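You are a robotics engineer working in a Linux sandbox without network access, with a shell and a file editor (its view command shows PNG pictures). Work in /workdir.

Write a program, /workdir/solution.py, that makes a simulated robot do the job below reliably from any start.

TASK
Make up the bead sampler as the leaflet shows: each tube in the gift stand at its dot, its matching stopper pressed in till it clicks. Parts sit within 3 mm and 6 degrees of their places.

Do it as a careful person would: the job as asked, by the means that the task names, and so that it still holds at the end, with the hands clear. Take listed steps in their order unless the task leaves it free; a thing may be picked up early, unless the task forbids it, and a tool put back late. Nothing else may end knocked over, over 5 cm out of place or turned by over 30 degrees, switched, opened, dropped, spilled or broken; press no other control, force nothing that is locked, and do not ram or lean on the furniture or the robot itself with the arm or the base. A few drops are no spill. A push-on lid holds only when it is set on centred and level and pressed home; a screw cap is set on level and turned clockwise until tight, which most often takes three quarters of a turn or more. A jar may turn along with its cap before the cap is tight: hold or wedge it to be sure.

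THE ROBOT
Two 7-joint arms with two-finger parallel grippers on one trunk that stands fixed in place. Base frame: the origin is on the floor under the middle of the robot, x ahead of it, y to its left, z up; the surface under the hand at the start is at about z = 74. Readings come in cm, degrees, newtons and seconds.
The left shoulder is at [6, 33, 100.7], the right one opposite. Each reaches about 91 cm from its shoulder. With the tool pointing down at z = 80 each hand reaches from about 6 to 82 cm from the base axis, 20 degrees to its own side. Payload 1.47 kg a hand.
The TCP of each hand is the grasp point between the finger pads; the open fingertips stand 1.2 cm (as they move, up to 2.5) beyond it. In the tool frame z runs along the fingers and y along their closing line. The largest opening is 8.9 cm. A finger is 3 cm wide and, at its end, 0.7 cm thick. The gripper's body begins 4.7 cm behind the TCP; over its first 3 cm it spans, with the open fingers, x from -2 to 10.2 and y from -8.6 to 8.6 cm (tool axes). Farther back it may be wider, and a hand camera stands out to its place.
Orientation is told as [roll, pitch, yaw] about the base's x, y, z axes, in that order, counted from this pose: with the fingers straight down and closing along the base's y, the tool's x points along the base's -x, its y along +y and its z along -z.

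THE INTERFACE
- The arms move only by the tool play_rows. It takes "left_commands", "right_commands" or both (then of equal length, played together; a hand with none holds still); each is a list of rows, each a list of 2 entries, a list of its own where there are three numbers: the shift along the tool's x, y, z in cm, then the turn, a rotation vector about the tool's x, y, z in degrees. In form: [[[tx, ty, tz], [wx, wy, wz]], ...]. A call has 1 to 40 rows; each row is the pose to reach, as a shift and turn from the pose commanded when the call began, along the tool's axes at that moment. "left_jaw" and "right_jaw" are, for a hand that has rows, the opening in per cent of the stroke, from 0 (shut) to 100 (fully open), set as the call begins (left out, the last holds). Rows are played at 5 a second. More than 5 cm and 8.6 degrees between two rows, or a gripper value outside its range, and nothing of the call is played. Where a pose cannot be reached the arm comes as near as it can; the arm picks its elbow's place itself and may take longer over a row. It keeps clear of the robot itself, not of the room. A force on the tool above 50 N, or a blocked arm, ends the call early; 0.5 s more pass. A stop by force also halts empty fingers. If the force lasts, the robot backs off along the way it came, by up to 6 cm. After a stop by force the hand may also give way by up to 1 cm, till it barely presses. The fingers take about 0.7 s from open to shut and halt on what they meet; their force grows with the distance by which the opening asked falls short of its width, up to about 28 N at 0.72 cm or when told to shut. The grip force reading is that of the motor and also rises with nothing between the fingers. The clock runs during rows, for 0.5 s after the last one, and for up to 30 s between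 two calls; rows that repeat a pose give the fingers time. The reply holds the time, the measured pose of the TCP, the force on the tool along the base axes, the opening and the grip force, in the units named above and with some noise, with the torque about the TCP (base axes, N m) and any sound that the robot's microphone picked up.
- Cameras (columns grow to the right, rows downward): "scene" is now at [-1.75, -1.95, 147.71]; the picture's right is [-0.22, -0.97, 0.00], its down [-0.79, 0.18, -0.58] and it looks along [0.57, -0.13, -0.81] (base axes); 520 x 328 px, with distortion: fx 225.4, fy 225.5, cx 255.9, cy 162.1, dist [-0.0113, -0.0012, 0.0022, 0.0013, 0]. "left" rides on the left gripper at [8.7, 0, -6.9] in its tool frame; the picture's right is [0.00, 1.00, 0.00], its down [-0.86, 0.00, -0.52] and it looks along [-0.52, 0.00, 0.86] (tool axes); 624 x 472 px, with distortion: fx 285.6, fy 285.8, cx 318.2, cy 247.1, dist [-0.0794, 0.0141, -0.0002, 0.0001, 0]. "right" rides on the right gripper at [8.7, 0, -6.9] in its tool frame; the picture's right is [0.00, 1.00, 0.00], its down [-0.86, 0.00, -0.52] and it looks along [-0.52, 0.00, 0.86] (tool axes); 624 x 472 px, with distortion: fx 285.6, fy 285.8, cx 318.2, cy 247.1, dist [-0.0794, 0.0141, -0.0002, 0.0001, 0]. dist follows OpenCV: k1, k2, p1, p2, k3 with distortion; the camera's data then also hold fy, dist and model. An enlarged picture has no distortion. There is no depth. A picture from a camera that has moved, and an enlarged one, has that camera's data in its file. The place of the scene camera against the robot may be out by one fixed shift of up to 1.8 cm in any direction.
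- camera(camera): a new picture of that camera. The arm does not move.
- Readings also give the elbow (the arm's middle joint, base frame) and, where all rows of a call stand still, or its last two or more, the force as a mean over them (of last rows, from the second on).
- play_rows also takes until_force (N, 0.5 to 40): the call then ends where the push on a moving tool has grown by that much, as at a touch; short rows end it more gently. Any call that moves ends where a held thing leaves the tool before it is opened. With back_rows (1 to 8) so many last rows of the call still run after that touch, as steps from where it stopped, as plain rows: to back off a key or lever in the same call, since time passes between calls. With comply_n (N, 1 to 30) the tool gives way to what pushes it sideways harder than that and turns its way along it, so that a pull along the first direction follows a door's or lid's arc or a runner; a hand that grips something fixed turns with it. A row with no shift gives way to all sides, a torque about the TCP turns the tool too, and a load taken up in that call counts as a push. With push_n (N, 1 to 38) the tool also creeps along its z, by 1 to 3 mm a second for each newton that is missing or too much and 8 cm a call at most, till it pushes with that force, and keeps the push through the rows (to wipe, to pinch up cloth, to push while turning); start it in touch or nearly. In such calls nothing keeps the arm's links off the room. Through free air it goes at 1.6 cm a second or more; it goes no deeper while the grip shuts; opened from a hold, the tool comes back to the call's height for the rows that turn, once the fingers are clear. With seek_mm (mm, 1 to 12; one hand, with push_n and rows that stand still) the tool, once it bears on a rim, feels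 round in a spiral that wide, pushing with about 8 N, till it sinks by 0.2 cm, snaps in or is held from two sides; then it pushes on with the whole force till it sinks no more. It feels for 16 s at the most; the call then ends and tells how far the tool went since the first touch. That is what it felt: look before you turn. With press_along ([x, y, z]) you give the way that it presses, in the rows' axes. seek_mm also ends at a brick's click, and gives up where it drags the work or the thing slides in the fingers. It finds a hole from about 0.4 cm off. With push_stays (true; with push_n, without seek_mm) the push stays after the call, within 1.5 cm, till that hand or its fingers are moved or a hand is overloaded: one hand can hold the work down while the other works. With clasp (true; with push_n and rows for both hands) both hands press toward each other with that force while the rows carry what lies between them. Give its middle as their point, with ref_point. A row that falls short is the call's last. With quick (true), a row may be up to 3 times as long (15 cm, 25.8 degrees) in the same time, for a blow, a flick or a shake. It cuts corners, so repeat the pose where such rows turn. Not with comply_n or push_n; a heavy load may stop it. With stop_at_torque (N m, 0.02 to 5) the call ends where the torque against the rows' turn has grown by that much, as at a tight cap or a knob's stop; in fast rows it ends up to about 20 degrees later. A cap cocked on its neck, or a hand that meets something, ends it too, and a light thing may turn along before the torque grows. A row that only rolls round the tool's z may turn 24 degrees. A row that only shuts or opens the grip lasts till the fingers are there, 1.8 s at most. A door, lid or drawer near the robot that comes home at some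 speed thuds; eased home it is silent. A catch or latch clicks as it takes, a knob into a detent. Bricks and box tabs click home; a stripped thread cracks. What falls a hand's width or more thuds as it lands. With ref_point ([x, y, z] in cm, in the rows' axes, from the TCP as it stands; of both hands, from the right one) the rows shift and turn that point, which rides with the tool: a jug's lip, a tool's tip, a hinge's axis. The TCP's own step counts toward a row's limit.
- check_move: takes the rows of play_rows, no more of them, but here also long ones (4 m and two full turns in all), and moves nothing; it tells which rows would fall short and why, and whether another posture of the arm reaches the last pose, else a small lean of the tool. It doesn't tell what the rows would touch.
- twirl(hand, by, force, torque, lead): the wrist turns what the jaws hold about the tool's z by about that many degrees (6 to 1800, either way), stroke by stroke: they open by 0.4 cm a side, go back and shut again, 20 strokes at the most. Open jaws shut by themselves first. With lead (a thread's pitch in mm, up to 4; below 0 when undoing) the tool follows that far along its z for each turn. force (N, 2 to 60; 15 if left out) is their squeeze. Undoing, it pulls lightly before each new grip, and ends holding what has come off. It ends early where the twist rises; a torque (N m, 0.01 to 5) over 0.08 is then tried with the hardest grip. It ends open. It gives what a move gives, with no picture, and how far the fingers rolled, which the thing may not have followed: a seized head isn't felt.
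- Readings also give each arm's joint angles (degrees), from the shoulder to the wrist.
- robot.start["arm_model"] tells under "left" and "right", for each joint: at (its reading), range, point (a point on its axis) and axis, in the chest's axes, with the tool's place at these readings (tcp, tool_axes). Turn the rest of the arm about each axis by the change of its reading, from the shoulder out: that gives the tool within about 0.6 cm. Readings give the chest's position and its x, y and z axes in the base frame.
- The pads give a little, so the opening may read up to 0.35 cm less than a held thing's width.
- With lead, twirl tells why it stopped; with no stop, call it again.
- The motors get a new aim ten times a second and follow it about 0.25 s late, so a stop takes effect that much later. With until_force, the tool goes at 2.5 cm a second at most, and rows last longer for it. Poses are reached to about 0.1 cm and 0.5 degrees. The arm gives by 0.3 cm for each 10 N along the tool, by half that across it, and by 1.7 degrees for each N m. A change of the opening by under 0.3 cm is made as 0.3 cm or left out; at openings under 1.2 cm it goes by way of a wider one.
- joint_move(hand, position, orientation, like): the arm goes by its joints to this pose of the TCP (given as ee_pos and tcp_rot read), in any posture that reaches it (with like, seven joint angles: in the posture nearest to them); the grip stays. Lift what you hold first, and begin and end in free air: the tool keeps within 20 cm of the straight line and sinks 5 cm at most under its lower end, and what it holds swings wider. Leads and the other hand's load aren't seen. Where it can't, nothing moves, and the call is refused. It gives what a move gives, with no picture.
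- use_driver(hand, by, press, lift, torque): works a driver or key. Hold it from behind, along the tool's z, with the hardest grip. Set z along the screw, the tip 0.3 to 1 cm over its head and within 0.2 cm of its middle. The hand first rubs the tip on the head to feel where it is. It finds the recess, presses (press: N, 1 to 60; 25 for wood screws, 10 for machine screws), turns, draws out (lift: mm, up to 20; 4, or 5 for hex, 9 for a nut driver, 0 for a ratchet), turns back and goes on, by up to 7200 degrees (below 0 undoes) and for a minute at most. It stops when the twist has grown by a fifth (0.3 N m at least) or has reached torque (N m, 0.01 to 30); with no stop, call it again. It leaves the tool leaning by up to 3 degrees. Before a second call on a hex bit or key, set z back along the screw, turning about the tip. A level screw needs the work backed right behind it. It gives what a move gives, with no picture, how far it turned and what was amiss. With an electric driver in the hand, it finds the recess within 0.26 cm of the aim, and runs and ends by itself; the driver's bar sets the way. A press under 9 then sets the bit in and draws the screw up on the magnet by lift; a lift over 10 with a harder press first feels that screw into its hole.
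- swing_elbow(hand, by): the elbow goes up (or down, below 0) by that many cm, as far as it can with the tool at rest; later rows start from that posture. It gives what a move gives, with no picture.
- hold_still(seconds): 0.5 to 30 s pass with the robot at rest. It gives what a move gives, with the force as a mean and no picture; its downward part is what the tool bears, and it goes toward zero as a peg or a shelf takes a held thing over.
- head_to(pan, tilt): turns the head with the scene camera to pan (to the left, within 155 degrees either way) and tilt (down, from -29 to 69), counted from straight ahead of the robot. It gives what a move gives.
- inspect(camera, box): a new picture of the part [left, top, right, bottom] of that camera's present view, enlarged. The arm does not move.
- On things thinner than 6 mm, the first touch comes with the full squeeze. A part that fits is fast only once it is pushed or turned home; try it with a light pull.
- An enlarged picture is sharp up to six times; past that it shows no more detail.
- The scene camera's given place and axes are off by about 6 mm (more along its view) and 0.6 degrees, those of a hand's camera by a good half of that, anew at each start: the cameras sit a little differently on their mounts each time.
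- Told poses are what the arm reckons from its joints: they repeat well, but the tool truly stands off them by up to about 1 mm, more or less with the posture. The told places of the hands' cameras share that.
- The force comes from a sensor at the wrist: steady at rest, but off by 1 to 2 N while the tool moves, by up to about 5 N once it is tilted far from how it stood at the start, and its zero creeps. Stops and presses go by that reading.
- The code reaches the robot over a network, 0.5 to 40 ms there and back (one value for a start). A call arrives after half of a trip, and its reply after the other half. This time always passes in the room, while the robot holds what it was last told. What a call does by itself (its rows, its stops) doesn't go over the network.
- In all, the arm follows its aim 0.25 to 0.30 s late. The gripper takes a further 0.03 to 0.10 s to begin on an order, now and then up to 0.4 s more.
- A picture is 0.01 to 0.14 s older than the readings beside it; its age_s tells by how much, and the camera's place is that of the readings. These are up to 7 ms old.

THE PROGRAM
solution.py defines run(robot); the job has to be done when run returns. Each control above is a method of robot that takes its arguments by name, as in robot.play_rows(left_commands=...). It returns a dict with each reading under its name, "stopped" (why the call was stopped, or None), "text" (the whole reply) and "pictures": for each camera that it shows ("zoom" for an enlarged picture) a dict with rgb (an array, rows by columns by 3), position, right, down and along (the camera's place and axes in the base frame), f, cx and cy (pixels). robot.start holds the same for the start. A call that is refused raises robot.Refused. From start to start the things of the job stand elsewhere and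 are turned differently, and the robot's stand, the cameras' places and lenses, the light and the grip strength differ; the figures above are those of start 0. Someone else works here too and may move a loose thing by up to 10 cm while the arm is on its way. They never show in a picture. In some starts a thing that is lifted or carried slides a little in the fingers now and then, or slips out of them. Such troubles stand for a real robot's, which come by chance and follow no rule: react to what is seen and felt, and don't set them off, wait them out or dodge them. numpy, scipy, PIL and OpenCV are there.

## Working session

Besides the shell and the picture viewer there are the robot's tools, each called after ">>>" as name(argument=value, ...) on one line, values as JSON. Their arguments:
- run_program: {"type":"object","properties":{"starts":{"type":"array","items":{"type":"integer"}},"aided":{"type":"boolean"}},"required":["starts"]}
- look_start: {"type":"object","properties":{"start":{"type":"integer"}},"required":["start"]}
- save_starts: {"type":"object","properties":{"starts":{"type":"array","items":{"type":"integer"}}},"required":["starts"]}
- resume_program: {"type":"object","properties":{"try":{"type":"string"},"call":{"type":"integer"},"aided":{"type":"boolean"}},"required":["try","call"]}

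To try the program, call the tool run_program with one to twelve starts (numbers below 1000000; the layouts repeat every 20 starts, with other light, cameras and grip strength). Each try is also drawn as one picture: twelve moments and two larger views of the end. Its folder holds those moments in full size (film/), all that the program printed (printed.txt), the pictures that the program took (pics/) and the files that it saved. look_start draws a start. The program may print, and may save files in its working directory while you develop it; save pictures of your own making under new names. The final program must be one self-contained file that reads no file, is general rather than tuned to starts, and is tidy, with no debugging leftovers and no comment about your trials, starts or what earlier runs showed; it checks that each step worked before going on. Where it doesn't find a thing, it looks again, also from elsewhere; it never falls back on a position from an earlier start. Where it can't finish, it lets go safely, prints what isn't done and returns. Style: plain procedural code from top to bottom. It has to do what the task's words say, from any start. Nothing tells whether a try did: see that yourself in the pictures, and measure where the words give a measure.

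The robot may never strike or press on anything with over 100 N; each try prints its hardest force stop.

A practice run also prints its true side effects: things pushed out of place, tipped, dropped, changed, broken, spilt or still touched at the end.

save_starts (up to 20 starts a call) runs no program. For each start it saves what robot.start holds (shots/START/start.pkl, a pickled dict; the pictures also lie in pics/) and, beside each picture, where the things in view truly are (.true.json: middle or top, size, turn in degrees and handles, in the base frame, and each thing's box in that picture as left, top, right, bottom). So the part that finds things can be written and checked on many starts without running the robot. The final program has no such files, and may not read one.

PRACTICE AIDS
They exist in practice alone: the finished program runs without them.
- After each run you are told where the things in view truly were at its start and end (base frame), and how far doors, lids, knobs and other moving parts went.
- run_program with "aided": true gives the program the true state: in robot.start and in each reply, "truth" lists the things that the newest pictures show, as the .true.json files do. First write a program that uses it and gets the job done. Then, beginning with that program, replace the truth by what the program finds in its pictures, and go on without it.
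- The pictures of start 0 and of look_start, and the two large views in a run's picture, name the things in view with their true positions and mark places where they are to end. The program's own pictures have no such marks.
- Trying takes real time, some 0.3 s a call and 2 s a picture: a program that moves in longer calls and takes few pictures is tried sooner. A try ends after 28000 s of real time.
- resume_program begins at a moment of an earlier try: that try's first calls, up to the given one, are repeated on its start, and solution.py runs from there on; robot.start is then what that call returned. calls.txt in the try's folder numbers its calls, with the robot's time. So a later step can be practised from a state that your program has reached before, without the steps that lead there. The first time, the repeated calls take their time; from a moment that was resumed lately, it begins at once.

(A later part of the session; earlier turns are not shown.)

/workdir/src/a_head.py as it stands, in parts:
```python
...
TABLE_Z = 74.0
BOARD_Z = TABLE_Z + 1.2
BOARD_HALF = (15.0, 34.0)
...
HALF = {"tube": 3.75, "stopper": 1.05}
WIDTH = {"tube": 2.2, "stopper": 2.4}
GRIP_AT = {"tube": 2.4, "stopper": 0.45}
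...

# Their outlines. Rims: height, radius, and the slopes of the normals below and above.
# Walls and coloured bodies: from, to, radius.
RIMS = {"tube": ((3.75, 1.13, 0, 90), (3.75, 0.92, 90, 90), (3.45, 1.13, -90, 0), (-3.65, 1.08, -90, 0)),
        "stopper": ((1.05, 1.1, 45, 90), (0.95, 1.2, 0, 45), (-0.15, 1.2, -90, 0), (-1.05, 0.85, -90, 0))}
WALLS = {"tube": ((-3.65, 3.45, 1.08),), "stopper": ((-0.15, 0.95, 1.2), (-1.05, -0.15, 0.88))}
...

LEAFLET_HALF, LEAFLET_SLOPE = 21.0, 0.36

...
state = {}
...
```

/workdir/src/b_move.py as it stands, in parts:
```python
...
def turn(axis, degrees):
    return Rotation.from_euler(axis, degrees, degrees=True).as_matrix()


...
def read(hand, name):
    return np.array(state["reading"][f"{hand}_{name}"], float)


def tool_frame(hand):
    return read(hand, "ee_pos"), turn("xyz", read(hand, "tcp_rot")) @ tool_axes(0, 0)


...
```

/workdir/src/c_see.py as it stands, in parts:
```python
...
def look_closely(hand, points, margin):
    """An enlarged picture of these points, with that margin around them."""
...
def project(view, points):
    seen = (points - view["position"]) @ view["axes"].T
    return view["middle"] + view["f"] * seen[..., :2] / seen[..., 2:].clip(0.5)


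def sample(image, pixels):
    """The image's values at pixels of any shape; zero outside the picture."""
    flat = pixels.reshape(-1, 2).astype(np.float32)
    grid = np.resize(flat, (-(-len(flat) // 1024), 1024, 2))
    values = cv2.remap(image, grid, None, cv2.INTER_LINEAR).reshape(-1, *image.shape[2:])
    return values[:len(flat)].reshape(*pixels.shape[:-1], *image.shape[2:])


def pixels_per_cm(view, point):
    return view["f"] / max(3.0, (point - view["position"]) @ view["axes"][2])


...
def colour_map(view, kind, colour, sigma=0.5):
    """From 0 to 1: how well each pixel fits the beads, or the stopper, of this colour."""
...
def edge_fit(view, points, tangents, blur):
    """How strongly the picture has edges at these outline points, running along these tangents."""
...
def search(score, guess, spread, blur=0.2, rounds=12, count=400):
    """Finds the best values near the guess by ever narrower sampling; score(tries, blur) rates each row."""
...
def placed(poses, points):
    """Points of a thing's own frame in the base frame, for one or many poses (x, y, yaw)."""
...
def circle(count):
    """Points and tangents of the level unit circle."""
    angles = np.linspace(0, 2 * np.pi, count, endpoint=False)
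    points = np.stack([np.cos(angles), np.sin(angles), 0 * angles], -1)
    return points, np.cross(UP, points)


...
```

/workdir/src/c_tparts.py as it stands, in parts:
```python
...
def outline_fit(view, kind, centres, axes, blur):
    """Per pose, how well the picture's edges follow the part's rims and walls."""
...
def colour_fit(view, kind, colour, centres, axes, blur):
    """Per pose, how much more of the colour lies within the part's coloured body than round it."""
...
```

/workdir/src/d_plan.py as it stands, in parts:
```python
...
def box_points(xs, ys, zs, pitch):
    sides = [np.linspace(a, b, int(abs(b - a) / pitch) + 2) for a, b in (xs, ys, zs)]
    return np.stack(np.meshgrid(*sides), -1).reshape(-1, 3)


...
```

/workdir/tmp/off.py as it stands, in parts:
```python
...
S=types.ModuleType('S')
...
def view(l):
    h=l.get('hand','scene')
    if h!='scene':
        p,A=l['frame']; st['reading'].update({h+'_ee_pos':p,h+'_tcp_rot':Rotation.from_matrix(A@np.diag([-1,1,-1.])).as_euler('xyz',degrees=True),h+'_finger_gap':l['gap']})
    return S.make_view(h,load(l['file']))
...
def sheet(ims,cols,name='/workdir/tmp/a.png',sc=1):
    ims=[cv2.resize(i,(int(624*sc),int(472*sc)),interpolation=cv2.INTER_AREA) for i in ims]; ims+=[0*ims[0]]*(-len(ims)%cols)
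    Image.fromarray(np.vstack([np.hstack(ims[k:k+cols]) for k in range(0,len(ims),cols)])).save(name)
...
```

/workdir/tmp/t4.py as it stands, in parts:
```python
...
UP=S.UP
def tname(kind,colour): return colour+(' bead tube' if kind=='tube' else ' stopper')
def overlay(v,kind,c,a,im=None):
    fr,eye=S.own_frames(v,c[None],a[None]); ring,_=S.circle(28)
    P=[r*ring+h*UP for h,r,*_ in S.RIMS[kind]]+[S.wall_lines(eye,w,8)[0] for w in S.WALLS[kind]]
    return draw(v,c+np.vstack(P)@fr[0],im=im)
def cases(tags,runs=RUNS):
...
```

View /workdir/tmp/a.png

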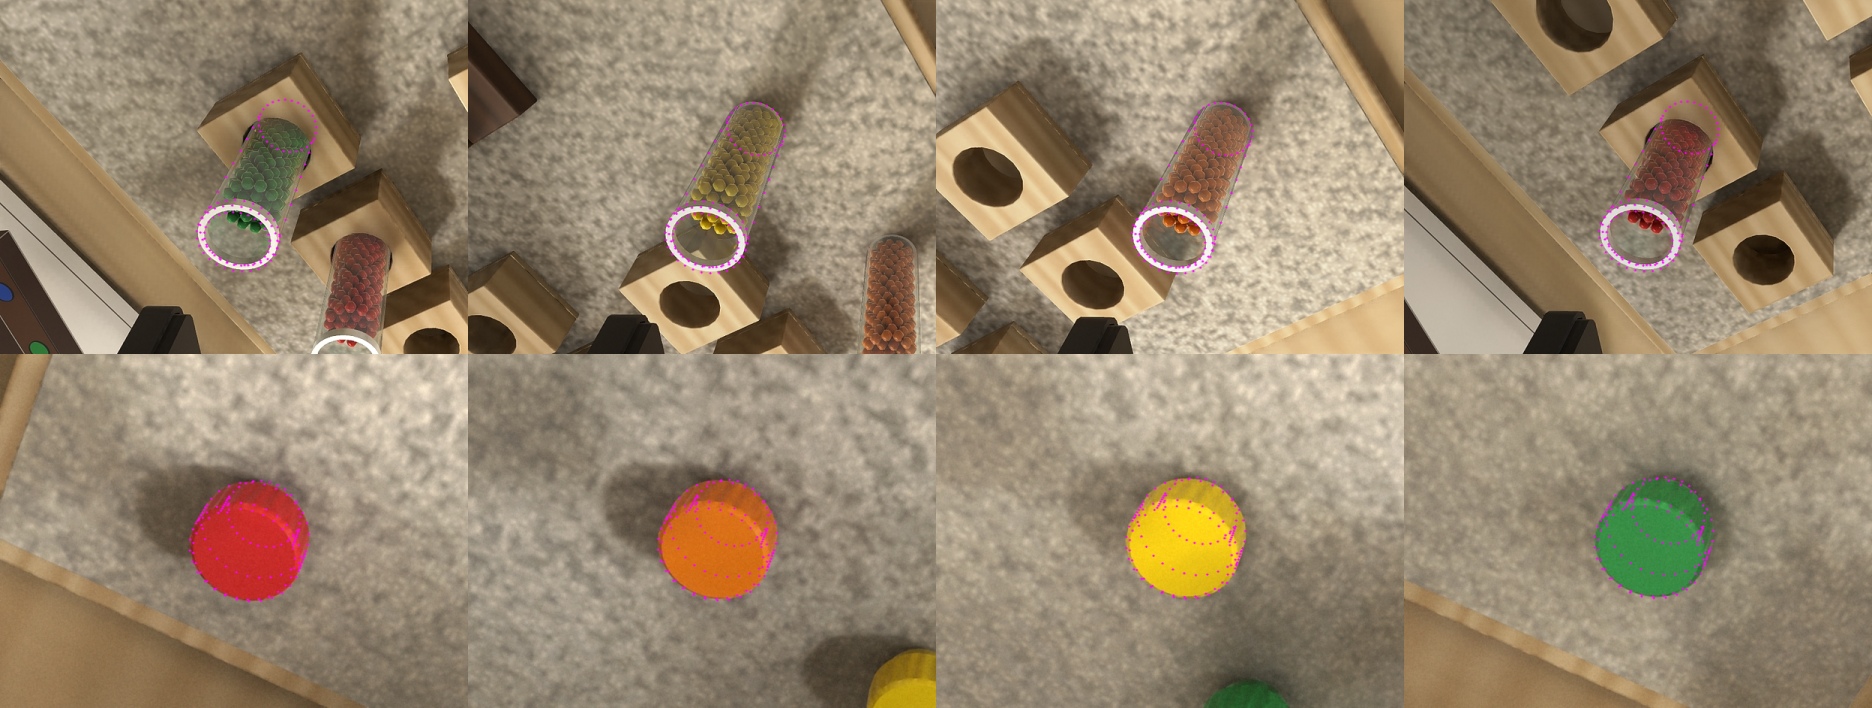

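```bash
cd /workdir/tmp && cat > t5.py <<'E'
from t4 import *
from scipy.optimize import minimize
def held(v,k,c,hold,spread=(0.3,0.3,3,0.05)):
    p,A=v['tool']
    def pose(x): 
        t=np.radians(x[:,2]); return p+np.c_[x[:,0],x[:,3],x[:,1]]@A.T, np.c_[np.sin(t),0*t,-np.cos(t)]@A.T
    def sc(x,blur): return S.outline_fit(v,k,*pose(x),blur)+0.3*S.colour_fit(v,k,c,*pose(x),blur)
    x,q=S.search(sc,np.r_[hold,0],spread,blur=0.15,count=200)
    return x,[a[0] for a in pose(x[None])]
if __name__=='__main__':
  D={'tube':[],'stopper':[]}; E={'tube':[],'stopper':[]}; ims=[]
  for r,k,c,ls in cases(['look','grip','held'],RUNS):
    lk=[l for l in ls if l['tag'].startswith('look')][-2:]
    for l in ls:
        if l in lk or l['tag'].startswith('look') or l['gap']<1.5: continue
        v=view(l); t=l['known'][tname(k,c)]; T=np.array(t['centre']); p,A=v['tool']; q=A.T@(T-p); u=A.T@UP; h0=np.array([q[0],q[2],np.degrees(np.arctan2(u[0],-u[2]))])
        x,(cc,a)=held(v,k,c,h0)
        o=S.outline_fit(v,k,cc[None],a[None],0.02)[0]; cf=S.colour_fit(v,k,c,cc[None],a[None],0.02)[0]
        e=x-np.r_[h0,q[1]]
        if abs(e[2])>2.5 or abs(e[:2]).max()>0.2 or t['tilt']: print(r[-8:],l['tag'],e,'%.2f %.2f'%(o,cf),t['tilt'],h0)
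        E[k].append(np.r_[e,o,cf]); D[k].append((l,r,c,cc,a))
        if r==RUNS[3] and l['tag'].startswith('held'): ims.append(overlay(v,k,cc,a))
  for k in E: print(k,np.mean(E[k],0),np.std(E[k],0),np.min(E[k],0))
  sheet(ims[1:9],4,sc=0.75); pickle.dump(D,open('held.pkl','wb'))
E
sed -i 's/if l in lk or l/if l/' t5.py; time python3 t5.py
```

```text
9_start7 grip tube blue [-0.42  0.13 -0.38  0.12] 0.76 0.31 0 [-1.08  3.23 29.7 ]
9_start7 held tube blue [-0.7   0.55 -1.35 -0.11] 0.79 0.34 0 [-1.04  3.16 29.7 ]
9_start7 grip tube green [-0.45  0.11 -0.3   0.06] 0.71 0.13 0 [-1.15  3.2  30.2 ]
9_start7 held tube green [-0.46  0.5  -4.15 -0.02] 0.81 0.10 0 [-1.23  3.19 30.1 ]
9_start7 grip tube yellow [-0.54  0.81 -1.67 -0.02] 0.63 0.42 0 [-0.17  3.46  5.  ]
9_start7 held tube yellow [-0.42  0.68 -0.13 -0.04] 0.72 0.57 1 [-0.26  3.75  4.8 ]
9_start7 grip tube orange [-0.63  0.39 -0.56  0.06] 0.68 0.06 0 [-0.76  3.33 19.9 ]
9_start7 held tube orange [-0.7   0.49 -1.69  0.03] 0.79 0.39 0 [-0.71  3.32 19.9 ]
9_start7 grip tube red [-0.38 -0.28  5.66 -0.03] 0.61 0.25 1 [-0.4   3.42  9.9 ]
9_start7 held tube red [-0.73  0.59 -1.61  0.1 ] 0.76 0.59 1 [-0.38  3.43 10.1 ]
9_start7 held stopper red [-0.14  0.25  2.19  0.01] 0.73 0.95 1 [-0.02  2.21  0.4 ]
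9_start7 grip stopper orange [0.03 0.25 1.92 0.04] 0.78 0.91 0 [0.04 2.11 0.2 ]
9_start7 held stopper blue [ 0.06  0.11  2.3  -0.03] 0.82 0.96 1 [0.04 2.11 0.  ]
0_start0 held tube blue [-0.52  0.55 -1.44  0.07] 0.78 0.63 0 [-0.48  3.55  9.9 ]
0_start0 grip tube green [-0.88  0.24  6.22  0.11] 0.62 0.31 0 [0.07 3.61 0.  ]
0_start0 held tube green [-0.43  0.49 -1.78  0.06] 0.63 0.47 0 [0.08 3.52 0.1 ]
0_start0 grip tube orange [-0.52  0.53 -0.97  0.18] 0.67 0.42 0 [ 0.03  3.46 -0.2 ]
0_start0 grip tube red [-0.52  0.57 -1.84  0.06] 0.68 0.41 1 [-0.02  3.53  0.  ]
0_start0 held tube red [-0.45  0.51 -1.97  0.06] 0.67 0.52 1 [-0.05  3.59  0.1 ]
0_start0 held stopper red [-0.24  0.13  2.11 -0.17] 0.75 0.94 0 [ 0.03  2.22 -0.2 ]
0_start0 held stopper orange [-0.27  0.17  1.81 -0.08] 0.75 0.93 0 [ 0.09  2.16 -0.2 ]
0_start0 held stopper yellow [-0.13 -0.03  1.87 -0.08] 0.81 0.87 1 [-0.03  2.25 -0.3 ]
0_start0 held stopper green [-0.17  0.01  1.58 -0.15] 0.77 0.82 1 [ 0.06  2.11 -0.2 ]
0_start0 grip stopper blue [-0.1  -0.02  1.45 -0.17] 0.77 0.96 1 [0.02 2.19 0.2 ]
0_start0 held stopper blue [-0.09 -0.05  1.35 -0.12] 0.80 0.96 1 [0.01 2.21 0.1 ]
_start10 held tube blue [-0.45  0.61 -1.36  0.08] 0.81 0.42 0 [-0.67  3.35 14.8 ]
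_start10 grip tube green [-0.53  0.59 -1.29  0.11] 0.80 0.32 0 [-0.38  3.55 10.  ]
_start10 held tube yellow [-0.48  0.63 -1.99  0.11] 0.78 0.50 1 [-0.15  3.55  4.9 ]
_start10 grip tube orange [-0.37  0.42 -0.77  0.09] 0.63 0.38 1 [-0.06  3.48  0.1 ]
_start10 held tube orange [-0.61  0.7  -1.56  0.15] 0.69 0.46 0 [-0.02  3.5   0.1 ]
_start10 grip tube red [-0.09 -0.04  1.39  0.11] 0.73 0.36 1 [0.08 3.5  0.  ]
_start10 held tube red [-0.34  0.36 -3.46  0.04] 0.65 0.53 3 [0.2  3.35 0.1 ]
_start10 grip stopper orange [-0.05  0.06  1.57 -0.13] 0.81 0.92 1 [-0.06  2.14  0.  ]
_start10 held stopper orange [-0.12  0.12  1.66 -0.05] 0.72 0.92 1 [-0.07  2.18  0.1 ]
_start10 grip stopper green [-0.04  0.11  2.68 -0.07] 0.72 0.89 0 [0.   2.17 0.  ]
_start10 held stopper green [-0.14  0.11  2.67 -0.06] 0.73 0.88 0 [0.07 2.16 0.  ]
_start10 held stopper blue [-0.09  0.19  2.17 -0.05] 0.75 0.95 1 [-0.09  1.96 -0.4 ]
_start18 grip tube blue [-0.97  0.5   5.75  0.15] 0.69 0.28 1 [-0.05  3.47  0.  ]
_start18 held tube blue [ 0.01 -0.1   0.89  0.18] 0.77 0.62 1 [ 0.01  3.54 -0.1 ]
_start18 grip tube green [-1.01  0.57  5.64  0.1 ] 0.65 0.20 1 [-0.03  3.52  0.  ]
_start18 grip tube yellow [ 0.11 -0.04  0.53  0.18] 0.66 0.36 1 [-0.04  3.46  0.  ]
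_start18 held tube yellow [-0.58  0.77 -2.6   0.22] 0.71 0.44 1 [ 0.08  3.49 -0.1 ]
_start18 grip tube orange [-0.58  0.76 -2.1   0.12] 0.69 0.41 1 [-0.02  3.43 -0.1 ]
_start18 held tube orange [-0.56  0.68 -2.46  0.18] 0.72 0.33 0 [-0.01  3.44 -0.  ]
_start18 grip tube red [-0.87  0.46  6.07  0.19] 0.60 0.26 1 [-0.02  3.48 -0.1 ]
_start18 held tube red [-0.16  0.22 -0.49  0.11] 0.74 0.50 0 [ 0.01  3.54 -0.2 ]
_start18 held stopper red [-0.21  0.1   2.17 -0.2 ] 0.68 0.96 0 [0.03 2.1  0.1 ]
_start18 grip stopper orange [-0.04  0.    1.49 -0.2 ] 0.73 0.73 2 [-0.    2.12 -0.2 ]
_start18 held stopper orange [-0.25  0.2   1.86 -0.2 ] 0.70 0.73 1 [ 0.07  2.02 -0.2 ]
_start18 grip stopper yellow [-0.1   0.02  1.69 -0.26] 0.72 0.84 1 [ 0.03  2.12 -0.1 ]
_start18 held stopper yellow [-0.07  0.08  1.77 -0.19] 0.82 0.74 1 [ 0.    2.06 -0.1 ]
_start18 held stopper green [-0.22  0.16  1.96 -0.19] 0.72 0.85 0 [0.09 2.08 0.1 ]
_start18 grip stopper blue [-0.12  0.1   1.54 -0.19] 0.69 0.97 1 [-0.04  2.12  0.1 ]
_start18 held stopper blue [-0.14  0.08  1.42 -0.14] 0.78 0.96 1 [0.03 2.12 0.4 ]
_start22 grip tube blue [-0.55  0.7  -1.5   0.11] 0.68 0.42 0 [0.05 3.52 0.1 ]
_start22 held tube blue [-0.14  0.12  0.64  0.06] 0.72 0.73 1 [0.01 3.4  0.1 ]
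_start22 grip tube green [-0.24  0.3  -0.1   0.08] 0.63 0.25 0 [ 0.06  3.49 -0.2 ]
_start22 grip tube yellow [-0.53  0.59 -2.15  0.01] 0.63 0.48 0 [-0.01  3.56 -0.1 ]
_start22 held tube yellow [-0.19  0.28 -1.25  0.06] 0.71 0.44 0 [ 0.02  3.48 -0.2 ]
_start22 grip tube orange [-0.63  0.72 -1.87  0.08] 0.64 0.34 0 [0.02 3.47 0.  ]
_start22 held tube orange [-0.45  0.59 -2.33  0.11] 0.73 0.38 0 [-0.03  3.53  0.  ]
_start22 grip tube red [-0.96  0.47  6.05  0.03] 0.65 0.20 0 [ 0.01  3.49 -0.1 ]
_start22 held tube red [-0.51  0.69 -2.75  0.02] 0.69 0.48 1 [0.   3.48 0.1 ]
_start22 grip stopper red [-0.2   0.26  1.52 -0.03] 0.69 0.96 0 [-0.03  2.18  0.  ]
_start22 grip stopper orange [-0.17  0.1   0.24 -0.05] 0.65 0.42 3 [ 0.1   2.11 -0.4 ]
_start22 held stopper orange [-0.22  0.13  1.53 -0.07] 0.63 0.76 3 [ 0.1   2.15 -0.4 ]
_start22 grip stopper yellow [-0.07  0.11  1.14 -0.05] 0.73 0.70 1 [0.03 2.16 0.1 ]
_start22 held stopper yellow [-0.13  0.11  1.11  0.01] 0.77 0.82 1 [0.1  2.17 0.1 ]
_start25 grip tube blue [-0.98  0.45  5.85  0.11] 0.69 0.58 0 [-0.04  3.51  0.4 ]
_start25 held tube blue [ 0.03 -0.03 -0.09  0.23] 0.71 0.72 1 [-0.06  3.56  0.7 ]
_start25 grip tube green [-0.35  0.51 -3.57  0.2 ] 0.59 0.33 0 [-0.06  3.6   0.1 ]
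_start25 grip tube yellow [-0.36  0.24 -0.02  0.18] 0.59 0.41 0 [-0.01  3.5   0.  ]
_start25 held tube yellow [-0.21  0.17 -0.84  0.21] 0.67 0.38 0 [-0.03  3.49 -0.2 ]
_start25 grip tube orange [-0.35  0.39 -0.3   0.08] 0.61 0.34 0 [-0.03  3.52  0.1 ]
_start25 held tube orange [-0.53  0.65 -2.18  0.15] 0.69 0.44 0 [-0.06  3.55  0.4 ]
_start25 grip tube red [-1.06  0.48  6.21  0.18] 0.63 0.43 0 [ 0.01  3.55 -0.1 ]
_start25 held tube red [-0.55  0.52 -2.18  0.16] 0.69 0.49 0 [ 0.03  3.61 -0.1 ]
_start25 grip stopper red [-0.06  0.08  1.37  0.13] 0.74 0.94 1 [-0.02  2.05  0.2 ]
_start25 held stopper red [-0.2   0.12  1.98  0.15] 0.69 0.94 2 [0.02 2.11 0.1 ]
_start25 held stopper orange [-0.1   0.09  2.93  0.06] 0.72 0.91 1 [ 0.02  2.15 -0.4 ]
_start25 grip stopper yellow [-0.11  0.11  1.37  0.05] 0.81 0.94 1 [-0.    2.14  0.3 ]
_start25 held stopper yellow [-0.08  0.11  1.04  0.08] 0.81 0.91 1 [-0.09  2.17  0.4 ]
_start25 grip stopper green [-0.09  0.12  0.68  0.05] 0.72 0.78 1 [-0.03  2.15  0.  ]
_start25 held stopper green [-0.06  0.08  2.03  0.15] 0.73 0.82 1 [-0.08  2.17  0.1 ]
_start25 grip stopper blue [-0.14  0.11  1.26  0.06] 0.75 0.94 1 [ 0.1   2.13 -0.1 ]
_start25 held stopper blue [-0.06  0.01  1.62  0.09] 0.82 0.97 1 [ 0.07  2.2  -0.1 ]
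0_start3 grip tube blue [-0.86  0.87 -2.29 -0.04] 0.60 0.56 0 [-0.02  3.5  -0.1 ]
0_start3 held tube blue [-0.22  0.13 -0.57  0.01] 0.71 0.83 1 [-0.02  3.55 -0.1 ]
0_start3 grip tube green [-0.94  0.22  5.77  0.06] 0.66 0.23 0 [-0.04  3.64  0.1 ]
0_start3 held tube green [ 0.15 -0.35  1.46 -0.01] 0.80 0.40 0 [-0.08  3.6   0.1 ]
0_start3 grip tube orange [-0.67  0.63 -1.73  0.03] 0.69 0.35 0 [0.01 3.5  0.  ]
0_start3 held tube orange [-0.43  0.46 -2.09 -0.08] 0.68 0.31 1 [-0.01  3.56  0.  ]
0_start3 grip tube red [-1.02  0.38  6.   -0.02] 0.60 0.21 1 [-0.04  3.46  0.3 ]
0_start3 held tube red [-0.53  0.5  -2.68 -0.12] 0.67 0.47 1 [-0.08  3.54  0.3 ]
0_start3 held stopper red [-0.32  0.13  1.92 -0.04] 0.69 0.92 0 [ 0.08  2.07 -0.3 ]
0_start3 grip stopper orange [-0.22  0.2  -0.63 -0.07] 0.68 0.90 0 [0.08 2.23 0.1 ]
0_start3 held stopper orange [-0.25  0.11  2.27 -0.01] 0.71 0.79 0 [0.12 2.25 0.1 ]
0_start3 held stopper yellow [-0.22  0.01  1.59 -0.03] 0.78 0.81 0 [ 0.07  2.18 -0.4 ]
0_start3 held stopper blue [-0.27  0.14  2.08 -0.02] 0.75 0.94 0 [ 0.06  2.12 -0.3 ]
_start34 grip tube blue [-0.12  0.08  0.42  0.17] 0.77 0.37 1 [-0.05  3.51  0.3 ]
_start34 held tube blue [-0.11  0.01  0.35  0.17] 0.75 0.80 1 [0.01 3.55 0.3 ]
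_start34 grip tube green [-0.97  0.41  6.54  0.14] 0.60 0.20 1 [-0.09  3.49 -0.1 ]
_start34 grip tube yellow [-0.54  0.64 -2.17  0.11] 0.65 0.28 0 [-0.    3.56 -0.3 ]
_start34 grip tube orange [-0.47  0.67 -2.83  0.11] 0.71 0.46 0 [ 0.08  3.49 -0.4 ]
_start34 held tube orange [-0.65  0.75 -3.32  0.15] 0.67 0.30 0 [ 0.15  3.55 -0.3 ]
_start34 grip tube red [-0.54  0.73 -2.83  0.05] 0.71 0.34 1 [-0.02  3.54 -0.1 ]
_start34 held tube red [-0.48  0.58 -2.38  0.1 ] 0.70 0.58 1 [ 0.02  3.56 -0.  ]
_start34 grip stopper orange [-0.14  0.08  5.63  0.08] 0.48 0.54 0 [-0.01  2.11  0.  ]
_start34 grip stopper yellow [-0.07  0.05  0.91 -0.03] 0.74 0.76 1 [0.04 2.19 0.4 ]
_start34 held stopper yellow [-0.13  0.15  0.73 -0.05] 0.74 0.69 1 [-0.01  2.26  0.5 ]
_start34 grip stopper blue [-0.26  0.24  3.58 -0.09] 0.58 0.80 0 [0.06 2.2  0.  ]
0_start8 grip tube blue [-0.96  0.4   5.87  0.01] 0.62 0.48 0 [-0.01  3.5   0.1 ]
0_start8 grip tube green [-1.04  0.44  6.26 -0.02] 0.61 0.21 0 [-0.    3.47 -0.  ]
0_start8 held tube green [-0.27  0.22 -1.14  0.01] 0.63 0.41 1 [-0.    3.58 -0.1 ]
0_start8 grip tube yellow [-0.67  0.76 -2.49  0.11] 0.65 0.42 1 [0.01 3.46 0.3 ]
0_start8 grip tube orange [-0.95  0.38  6.08  0.02] 0.65 0.38 0 [-0.01  3.44 -0.1 ]
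0_start8 held tube orange [-0.65  0.61 -1.2   0.01] 0.66 0.38 0 [ 0.05  3.46 -0.1 ]
0_start8 grip tube red [-0.92  0.36  5.94  0.07] 0.57 0.17 0 [0.04 3.56 0.  ]
0_start8 held tube red [-0.35  0.25 -1.38 -0.04] 0.62 0.40 0 [0.06 3.64 0.1 ]
0_start8 grip stopper red [-0.22  0.04  1.81 -0.11] 0.74 0.94 0 [0.05 2.26 0.  ]
0_start8 held stopper red [-0.32  0.17  0.92 -0.06] 0.65 0.94 0 [0.06 2.24 0.  ]
0_start8 held stopper orange [-0.33  0.22  1.65 -0.03] 0.66 0.91 1 [0.   2.14 0.5 ]
0_start8 grip stopper green [-0.14  0.04  1.16 -0.18] 0.68 0.66 1 [ 0.05  2.09 -0.4 ]
0_start8 held stopper green [-0.26  0.12  1.14 -0.13] 0.71 0.87 1 [ 0.05  2.14 -0.5 ]
tube [-0.45  0.36  0.12  0.08  0.69  0.4 ] [0.31 0.28 2.88 0.07 0.06 0.14] [-1.06 -0.35 -4.15 -0.12  0.57  0.06]
stopper [-0.12  0.1   1.67 -0.06  0.74  0.87] [0.09 0.07 0.7  0.08 0.06 0.1 ] [-0.33 -0.05 -0.63 -0.26  0.48  0.42]
real	0m39.693s
user	0m38.558s
sys	0m0.555s
```

View /workdir/tmp/a.png

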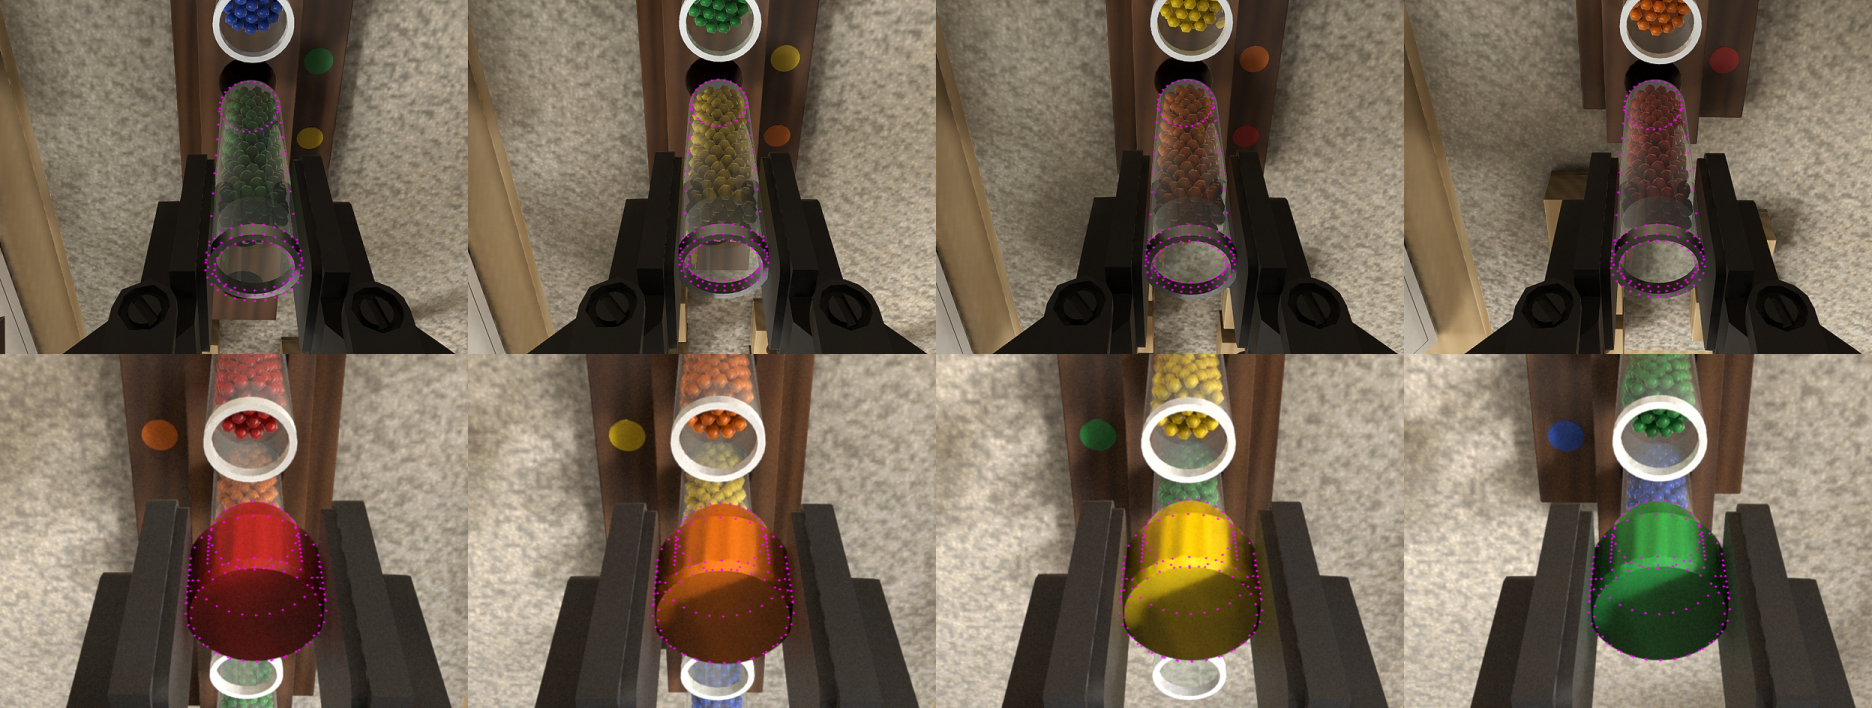

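```bash
cd /workdir/tmp && cat > t6.py <<'E'
from t4 import *
k=sys.argv[1]
I=[]
for r,kk,c,ls in cases(['look','grip','held']):
    if kk!=k or c not in('yellow','green','red'): continue
    for l in ls[1:]:
        t=l['known'][tname(k,c)]
        if t['tilt']>1 or (l['gap']<1.5) or (k=='tube' and l['tag'][0]=='g'): continue
        v=view(l); 
        if l['tag'][0]!='l': v['free'][:]=1
        T=np.array(t['centre'])+(0,0,0.04)
        I.append([v,T,np.zeros(5),c,l['tag'][0]])
print(len(I))
def setshape(g):
    if k=='tube':
        S.RIMS[k]=((g[0],g[1],0,90),(g[0],g[2],90,90),(g[3],g[1],-90,0),(g[3],g[2],180,180),(g[4],g[5],-90,0)); S.WALLS[k]=((g[4],g[3],g[6]),)
    else:
        S.RIMS[k]=((g[0],g[1],45,90),(g[2],g[3],0,45),(g[4],g[5],-90,0),(g[6],g[7],-90,0)); S.WALLS[k]=((g[4],g[2],g[3]),(g[6],g[4],0.88))
g=np.array([3.75,1.12,0.9,3.45,-3.7,1.08,1.08] if k=='tube' else [1.05,1.1,0.95,1.2,-0.15,1.2,-1.0,0.85])
def pose(T,x): 
    a=np.c_[np.radians(x[:,3:5]),np.ones(len(x))]; return T+x[:,:3],a/np.linalg.norm(a,axis=1,keepdims=True)
for it in range(4):
    setshape(g)
    for i in I:
        v,T,x,c,_=i
        i[2],_=S.search(lambda x,b:S.outline_fit(v,k,*pose(T,x),b)-0.01*((x/(0.1,0.1,0.06,0.6,0.6))**2).sum(1),x,(0.07,0.07,0.05,.3,.3),blur=0.05,rounds=7,count=70)
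    def tot(g):
        setshape(g); return np.mean([S.outline_fit(v,k,*pose(T,x[None]),0.015)[0] for v,T,x,c,_ in I])
    for j in range(len(g)):
        ds=np.array([-0.08,-0.04,-0.02,-0.01,0,0.01,0.02,0.04,0.08]); q=[tot(g+d*np.eye(len(g))[j]) for d in ds]; g[j]+=ds[np.argmax(q)]
    print(g,'%.3f'%max(q),[np.mean([i[2] for i in I if i[4]==t],0) for t in 'lh'],flush=True)
E
(python3 t6.py tube > o1.txt &  python3 t6.py stopper > o2.txt; wait; cat o1.txt o2.txt)
```

```text
53
[ 3.74  1.11  0.92  3.46 -3.66  1.07  1.08] 0.743 [array([-0.06,  0.06,  0.02, -0.1 , -0.1 ]), array([-0.07,  0.03, -0.01,  0.01, -0.15])]
[ 3.74  1.11  0.92  3.46 -3.65  1.06  1.08] 0.747 [array([-0.06,  0.05,  0.01, -0.08, -0.05]), array([-0.08,  0.02, -0.  ,  0.01, -0.04])]
[ 3.74  1.11  0.92  3.46 -3.65  1.06  1.08] 0.747 [array([-0.06,  0.05,  0.02, -0.08, -0.02]), array([-0.07,  0.02, -0.  ,  0.  , -0.05])]
[ 3.74  1.11  0.92  3.46 -3.65  1.06  1.08] 0.747 [array([-0.06,  0.05,  0.02, -0.08, -0.03]), array([-0.07,  0.02, -0.  , -0.01, -0.04])]
80
[ 1.06  1.1   0.93  1.19 -0.15  1.2  -1.    0.77] 0.785 [array([ 0.03,  0.02,  0.01, -0.01, -0.  ]), array([-0.07,  0.01, -0.02, -0.07,  0.06])]
[ 1.06  1.1   0.92  1.19 -0.15  1.2  -1.04  0.77] 0.821 [array([ 0.02,  0.02,  0.01, -0.01,  0.04]), array([-0.07,  0.01, -0.01, -0.05,  0.08])]
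[ 1.06  1.1   0.92  1.19 -0.15  1.2  -1.04  0.77] 0.823 [array([0.02, 0.02, 0.01, 0.04, 0.03]), array([-0.07,  0.01, -0.01, -0.04,  0.07])]
[ 1.06  1.1   0.92  1.19 -0.15  1.2  -1.04  0.77] 0.824 [array([0.02, 0.02, 0.01, 0.04, 0.02]), array([-0.07,  0.01, -0.01,  0.  ,  0.09])]
```

```bash
cd /workdir && python3 - <<'E'
s=open('src/a_head.py').read()
a=s.index('# Their outlines'); b=s.index('LEAFLET_HALF')
s=s[:a]+'''# Their outlines. Rims: height, radius, and the slopes of the normals of the faces that meet there.
# Walls and coloured bodies: from, to, radius.
RIMS = {"tube": ((3.75, 1.11, 0, 90), (3.75, 0.92, 90, 180), (3.46, 1.11, -90, 0), (3.46, 0.92, 180, 270),
                 (-3.65, 1.06, -90, 0)),
        "stopper": ((1.05, 1.1, 45, 90), (0.92, 1.19, 0, 45), (-0.15, 1.2, -90, 0), (-1.05, 0.77, -90, -25))}
WALLS = {"tube": ((-3.65, 3.46, 1.08),), "stopper": ((-0.15, 0.92, 1.2), (-0.85, -0.15, 0.88))}
BODIES = {"tube": ((-3.55, 2.0, 0.92),), "stopper": ((-0.15, 1.0, 1.19), (-1.03, -0.15, 0.84))}

'''+s[b:]
open('src/a_head.py','w').write(s)
E
cat > src/c_tparts.py <<'E'


# ---------------------------------------------------------------- the parts in the pictures

def crosses(eye, points, body, shrink, reach):
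    """Whether the sight lines to the points, taken reach times as far, meet a body round the z axis."""
    way = points - eye
    ends = [(z - eye[..., 2]) / (way[..., 2] + 1e-9) for z in (body[0] + shrink, body[1] - shrink)]
    enter, leave = np.minimum(*ends), np.maximum(*ends).clip(None, reach)
    nearest = (-eye[..., 0] * way[..., 0] / (way[..., 0] ** 2 + way[..., 1] ** 2 + 1e-9)).clip(enter, leave)
    return (enter < leave) & (np.hypot(eye[..., 0] + nearest * way[..., 0], nearest * way[..., 1]) < body[2] - shrink)


def own_frames(view, centres, axes):
    """Per pose, axes with z along the part and x towards the camera, and the camera's place in them."""
    to_eye = view["position"] - centres
    sideways = np.cross(axes, to_eye + 1e-6)
    sideways /= np.linalg.norm(sideways, axis=-1, keepdims=True)
    frames = np.stack([np.cross(sideways, axes), sideways, axes], 1)
    return frames, np.einsum("nij,nj->ni", frames, to_eye)[:, None]


def wall_lines(eye, wall, count):
    """Points on the two lines that bound a cylinder as it is seen from the eye."""
    low, high, radius = wall
    cos = (radius / eye[..., 0]).clip(0, 1)
    side, z = np.repeat([1, -1], count), np.tile(np.linspace(low, high, 2 * count + 1)[1::2], 2)
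    return np.stack(np.broadcast_arrays(radius * cos, side * radius * np.sqrt(1 - cos ** 2), z), -1)


def outline_fit(view, part, centres, axes, blur):
    """Per pose, how well the picture's edges follow the part's rims and walls."""
    frames, eye = own_frames(view, centres, axes)
    ring, around = circle(28)
    pieces = []
    for height, radius, *slopes in RIMS[part["kind"]]:
        points = np.tile(radius * ring + height * UP, (len(centres), 1, 1))
        facing = [((eye - points) * (np.cos(slope) * ring + np.sin(slope) * UP)).sum(-1) > 0
                  for slope in np.radians(slopes)]
        pieces.append((points, around + 0 * points, facing[0] | facing[1]))
    for wall in WALLS[part["kind"]]:
        points = wall_lines(eye, wall, int(2 + 1.5 * (wall[1] - wall[0])))
        pieces.append((points, UP + 0 * points, points[..., 1] != 0))
    points, tangents, shown = (np.concatenate(column, 1) for column in zip(*pieces))
    for body in BODIES[part["kind"]]:
        shown &= ~crosses(eye, points, body, 0.07, 1.0)
    points = centres[:, None] + points @ frames
    weights = shown * sample(view["free"], project(view, points))
    return (weights * np.tanh(edge_fit(view, points, tangents @ frames, blur) / 0.35)).sum(1) / (weights.sum(1) + 4)


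def colour_fit(view, part, centres, axes, blur):
    """Per pose, how much more of the colour lies within the part's coloured body than round it."""
    frames, eye = own_frames(view, centres, axes)
    tints = colour_map(view, part["kind"], part["colour"], min(blur, 0.2) * pixels_per_cm(view, centres[0]))
    ring, _ = circle(10)
    means = []
    for margin in (-0.12 - min(blur, 0.3) / 2, 0.2 + blur):
        bodies = [(low - margin, high + margin, radius + margin) for low, high, radius in BODIES[part["kind"]]]
        points = [wall_lines(eye, body, int(1 + body[1] - body[0])) for body in bodies]
        points += [np.tile(body[2] * ring + z * UP, (len(centres), 1, 1)) for body in bodies for z in body[:2]]
        points = np.concatenate(points, 1)
        pixels = project(view, centres[:, None] + points @ frames)
        weights = sample(view["free"], pixels)
        for body in bodies if margin > 0 else ():
            weights *= ~crosses(eye, points, body, 0.03, 9.0)
        means.append((weights * sample(tints, pixels)).sum(1) / (weights.sum(1) + 1))
    return means[0] - means[1]


def showing(views, point):
    """The four nearest views that show the point."""
    views = [view for view in views if sample(view["free"], project(view, point[None]))[0] > 0.99]
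    return sorted(views, key=lambda view: -pixels_per_cm(view, point))[:4]


def direction(azimuth, elevation):
    azimuth, elevation = np.radians(azimuth), np.radians(elevation)
    return np.stack([np.cos(azimuth) * np.cos(elevation), np.sin(azimuth) * np.cos(elevation), np.sin(elevation)], -1)


def refit(views, part, shift, lift=0.05, swing=3.0):
    """The part at the pose that fits the views best, about that far from its present one.

    Its "outline" and "tint" tell how well its edges and its colour fit there."""
    axis = part["axis"]
    guess = np.r_[part["centre"], np.degrees([np.arctan2(axis[1], axis[0]), np.arcsin(axis[2])])]
    lying = abs(axis[2]) < 0.995
    spread = np.array([shift, shift, lift, swing * lying, min(swing, 4.0) * lying]) + 1e-3

    def fits(tries, blur):
        pose = tries[:, :3], direction(tries[:, 3], tries[:, 4])
        return [sum(fit(view, part, *pose, blur) for view in views) / len(views) for fit in (outline_fit, colour_fit)]

    def score(tries, blur):
        outline, tint = fits(tries, blur)
        return outline + (0.5 + 2 * blur) * tint - 0.004 * (((tries - guess) / spread) ** 2)[:, [2, 4]].sum(1)

    best, _ = search(score, guess, spread, blur=max(0.12, shift / 2), rounds=10, count=200 if swing * lying > 20 else 100)
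    outline, tint = fits(best[None], 0.02)
    return {**part, "centre": best[:3], "axis": direction(*best[3:]) if lying else axis,
            "outline": outline[0], "tint": tint[0]}


def merit(part):
    return part["outline"] + 0.5 * part["tint"]


def floor_under(points):
    """The height of the board or the table under the points."""
    own = (points[..., :2] - state["board"][:2]) @ turn("z", state["board"][2])[:2, :2]
    return np.where((abs(own) < BOARD_HALF).all(-1), BOARD_Z, TABLE_Z)


def identify(views, kind, colour, near, shift):
    """The part that fits best near that point: upright, lying or, for a stopper, upside down."""
    fits = []
    for axis in (UP, direction(0.0, 0.0), direction(180.0, 0.0)) + (-UP,) * (kind == "stopper"):
        centre = np.r_[near[:2], floor_under(near) + (HALF[kind] if axis[2] else WIDTH[kind] / 2)]
        slack = shift + (kind == "tube" and not axis[2])
        fits.append(refit(views, {"kind": kind, "colour": colour, "centre": centre, "axis": axis}, slack, 0.5, 50.0))
    return max(fits, key=lambda part: merit(part) + 0.03 * part["axis"][2])


def spots(views, colour):
    """Places on the table at which the views agree on this colour, the likeliest first."""
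    grid = placed(state["board"], box_points((-36, 30), (-62, 62), (0, 0), 0.6)[::2])
    own = (grid[:, :2] - state["leaflet"][:2]) @ turn("z", state["leaflet"][2])[:2, :2]
    grid = grid[(own[:, 0] < -0.5) | (abs(own[:, 1]) > LEAFLET_HALF + 1)]
    agreement = 0.0
    for height in (1.2, 4.0):
        grid[:, 2] = floor_under(grid) + height
        tint, seen = 0.0, 0.6
        for view in views:
            pixels = project(view, grid)
            tint = tint + sample(colour_map(view, "tube", colour, 3.0), pixels)
            seen = seen + sample(view["free"], pixels)
        agreement = np.maximum(agreement, tint / seen)
    found = []
    while len(found) < 5 and agreement.max() > 0.2:
        found.append(grid[agreement.argmax()])
        agreement[np.linalg.norm((grid - found[-1])[:, :2], axis=1) < 3.0] = 0
    return found


def measure_hold(hand, part, hold):
    """The held part's place in the hand as the camera sees it now, with its offset along the closing line."""
    position, axes = tool_frame(hand)

    def pose(tries):
        along = np.stack([np.sin(np.radians(tries[:, 2])), 0 * tries[:, 2], -np.cos(np.radians(tries[:, 2]))], -1)
        return position + tries[:, [0, 3, 1]] @ axes.T, along @ axes.T

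    guess = np.r_[hold, 0.0]
    (centre,), (axis,) = pose(guess[None])
    view = look_closely(hand, [centre + end * HALF[part["kind"]] * axis for end in (-1, 1)], 2.0, masked=False)
    return fit_hold(view, part, hold)


def fit_hold(view, part, hold):
    position, axes = view["tool"]
    grip = GRIP_AT[part["kind"]]
    down = -axes.T @ UP
    pivot = np.array([hold[0] + grip * np.sin(np.radians(hold[2])), 0.0, hold[1] - grip * np.cos(np.radians(hold[2]))])
    ways = np.array([down, np.cross(down, (0, 1, 0)), (0, 1, 0)])
    spread = np.array([0.4, 0.1, 0.12, 3.0])

    def pose(tries):
        angle = np.radians(hold[2] + tries[:, 3])
        along = np.stack([np.sin(angle), 0 * angle, -np.cos(angle)], -1)
        return position + (pivot + tries[:, :3] @ ways - grip * along) @ axes.T, along @ axes.T

    def score(tries, blur):
        return (outline_fit(view, part, *pose(tries), blur) + (0.1 + 2 * blur) * colour_fit(view, part, *pose(tries), blur)
                - 0.004 * ((tries / spread) ** 2).sum(1))

    best, _ = search(score, np.zeros(4), spread, blur=0.12, count=250)
    (centre,), (axis,) = pose(best[None])
    return {**part, "centre": centre, "axis": axis, "outline": outline_fit(view, part, centre[None], axis[None], 0.02)[0],
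            "tint": colour_fit(view, part, centre[None], axis[None], 0.02)[0]}
E
cd tmp && cat > t5.py <<'E'
from t4 import *
E={}; ims=[]; rng=np.random.default_rng(0)
for r,k,c,ls in cases(['held'],RUNS):
    for l in ls:
        if l['gap']<1.5: continue
        v=view(l); v['free'][:]=1; t=l['known'][tname(k,c)]; T=np.array(t['centre'])+(0,0,0.04); p,A=v['tool']; q=A.T@(T-p); u=A.T@UP; h0=np.array([q[0],q[2],np.degrees(np.arctan2(u[0],-u[2]))])
        d=rng.uniform(-1,1)*5; g=S.GRIP_AT[k]; a=np.radians(h0[2]); b=np.radians(h0[2]+d); s=rng.uniform(0,0.6)
        h1=h0+[g*(np.sin(a)-np.sin(b))+s*np.sin(a)+rng.normal()*0.07,-g*(np.cos(a)-np.cos(b))-s*np.cos(a),d]
        P=S.fit_hold(v,dict(kind=k,colour=c),h1)
        ec=A.T@(P['centre']-T); u=A.T@P['axis']; et=np.degrees(np.arctan2(u[0],-u[2]))-h0[2]; ef=A.T@(P['centre']-S.HALF[k]*P['axis']-(T-S.HALF[k]*UP))
        if abs(et)>2 or abs(ec).max()>0.25: print(r[-8:],l['tag'],ec,'%.1f'%et,ef,'%.2f %.2f'%(P['outline'],P['tint']),t['tilt'],h1-h0)
        E.setdefault(k,[]).append(np.r_[ec,et,ef,P['outline'],P['tint']])
for k in E: print(k,np.mean(E[k],0),np.std(E[k],0),np.min(E[k],0),sep='\n')
E
time python3 t5.py
```

```text
9_start7 held tube green [-0.05 -0.02 -0.06] -2.4 [ 0.09 -0.02  0.02] 0.81 -0.17 0 [ 0.45 -0.33 -4.83]
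9_start7 held tube yellow [ 0.05 -0.05  0.04] 2.2 [-0.09 -0.05  0.03] 0.76 0.55 1 [-0.06 -0.44  1.07]
9_start7 held tube red [-0.25  0.12 -0.03] 1.1 [-0.32  0.14 -0.04] 0.82 0.50 1 [-0.23 -0.05  3.57]
tube
[-0.03  0.07  0.01  0.18 -0.04  0.08  0.01  0.81  0.37]
[0.06 0.08 0.06 0.68 0.07 0.08 0.06 0.03 0.14]
[-0.25 -0.1  -0.23 -2.43 -0.32 -0.1  -0.25  0.76 -0.17]
stopper
[-0.   -0.06  0.03  0.21 -0.01 -0.06  0.03  0.82  0.86]
[0.07 0.08 0.05 0.53 0.07 0.08 0.05 0.03 0.08]
[-0.18 -0.21 -0.07 -0.64 -0.2  -0.21 -0.07  0.77  0.67]
real	0m15.859s
user	0m15.560s
sys	0m0.441s
```

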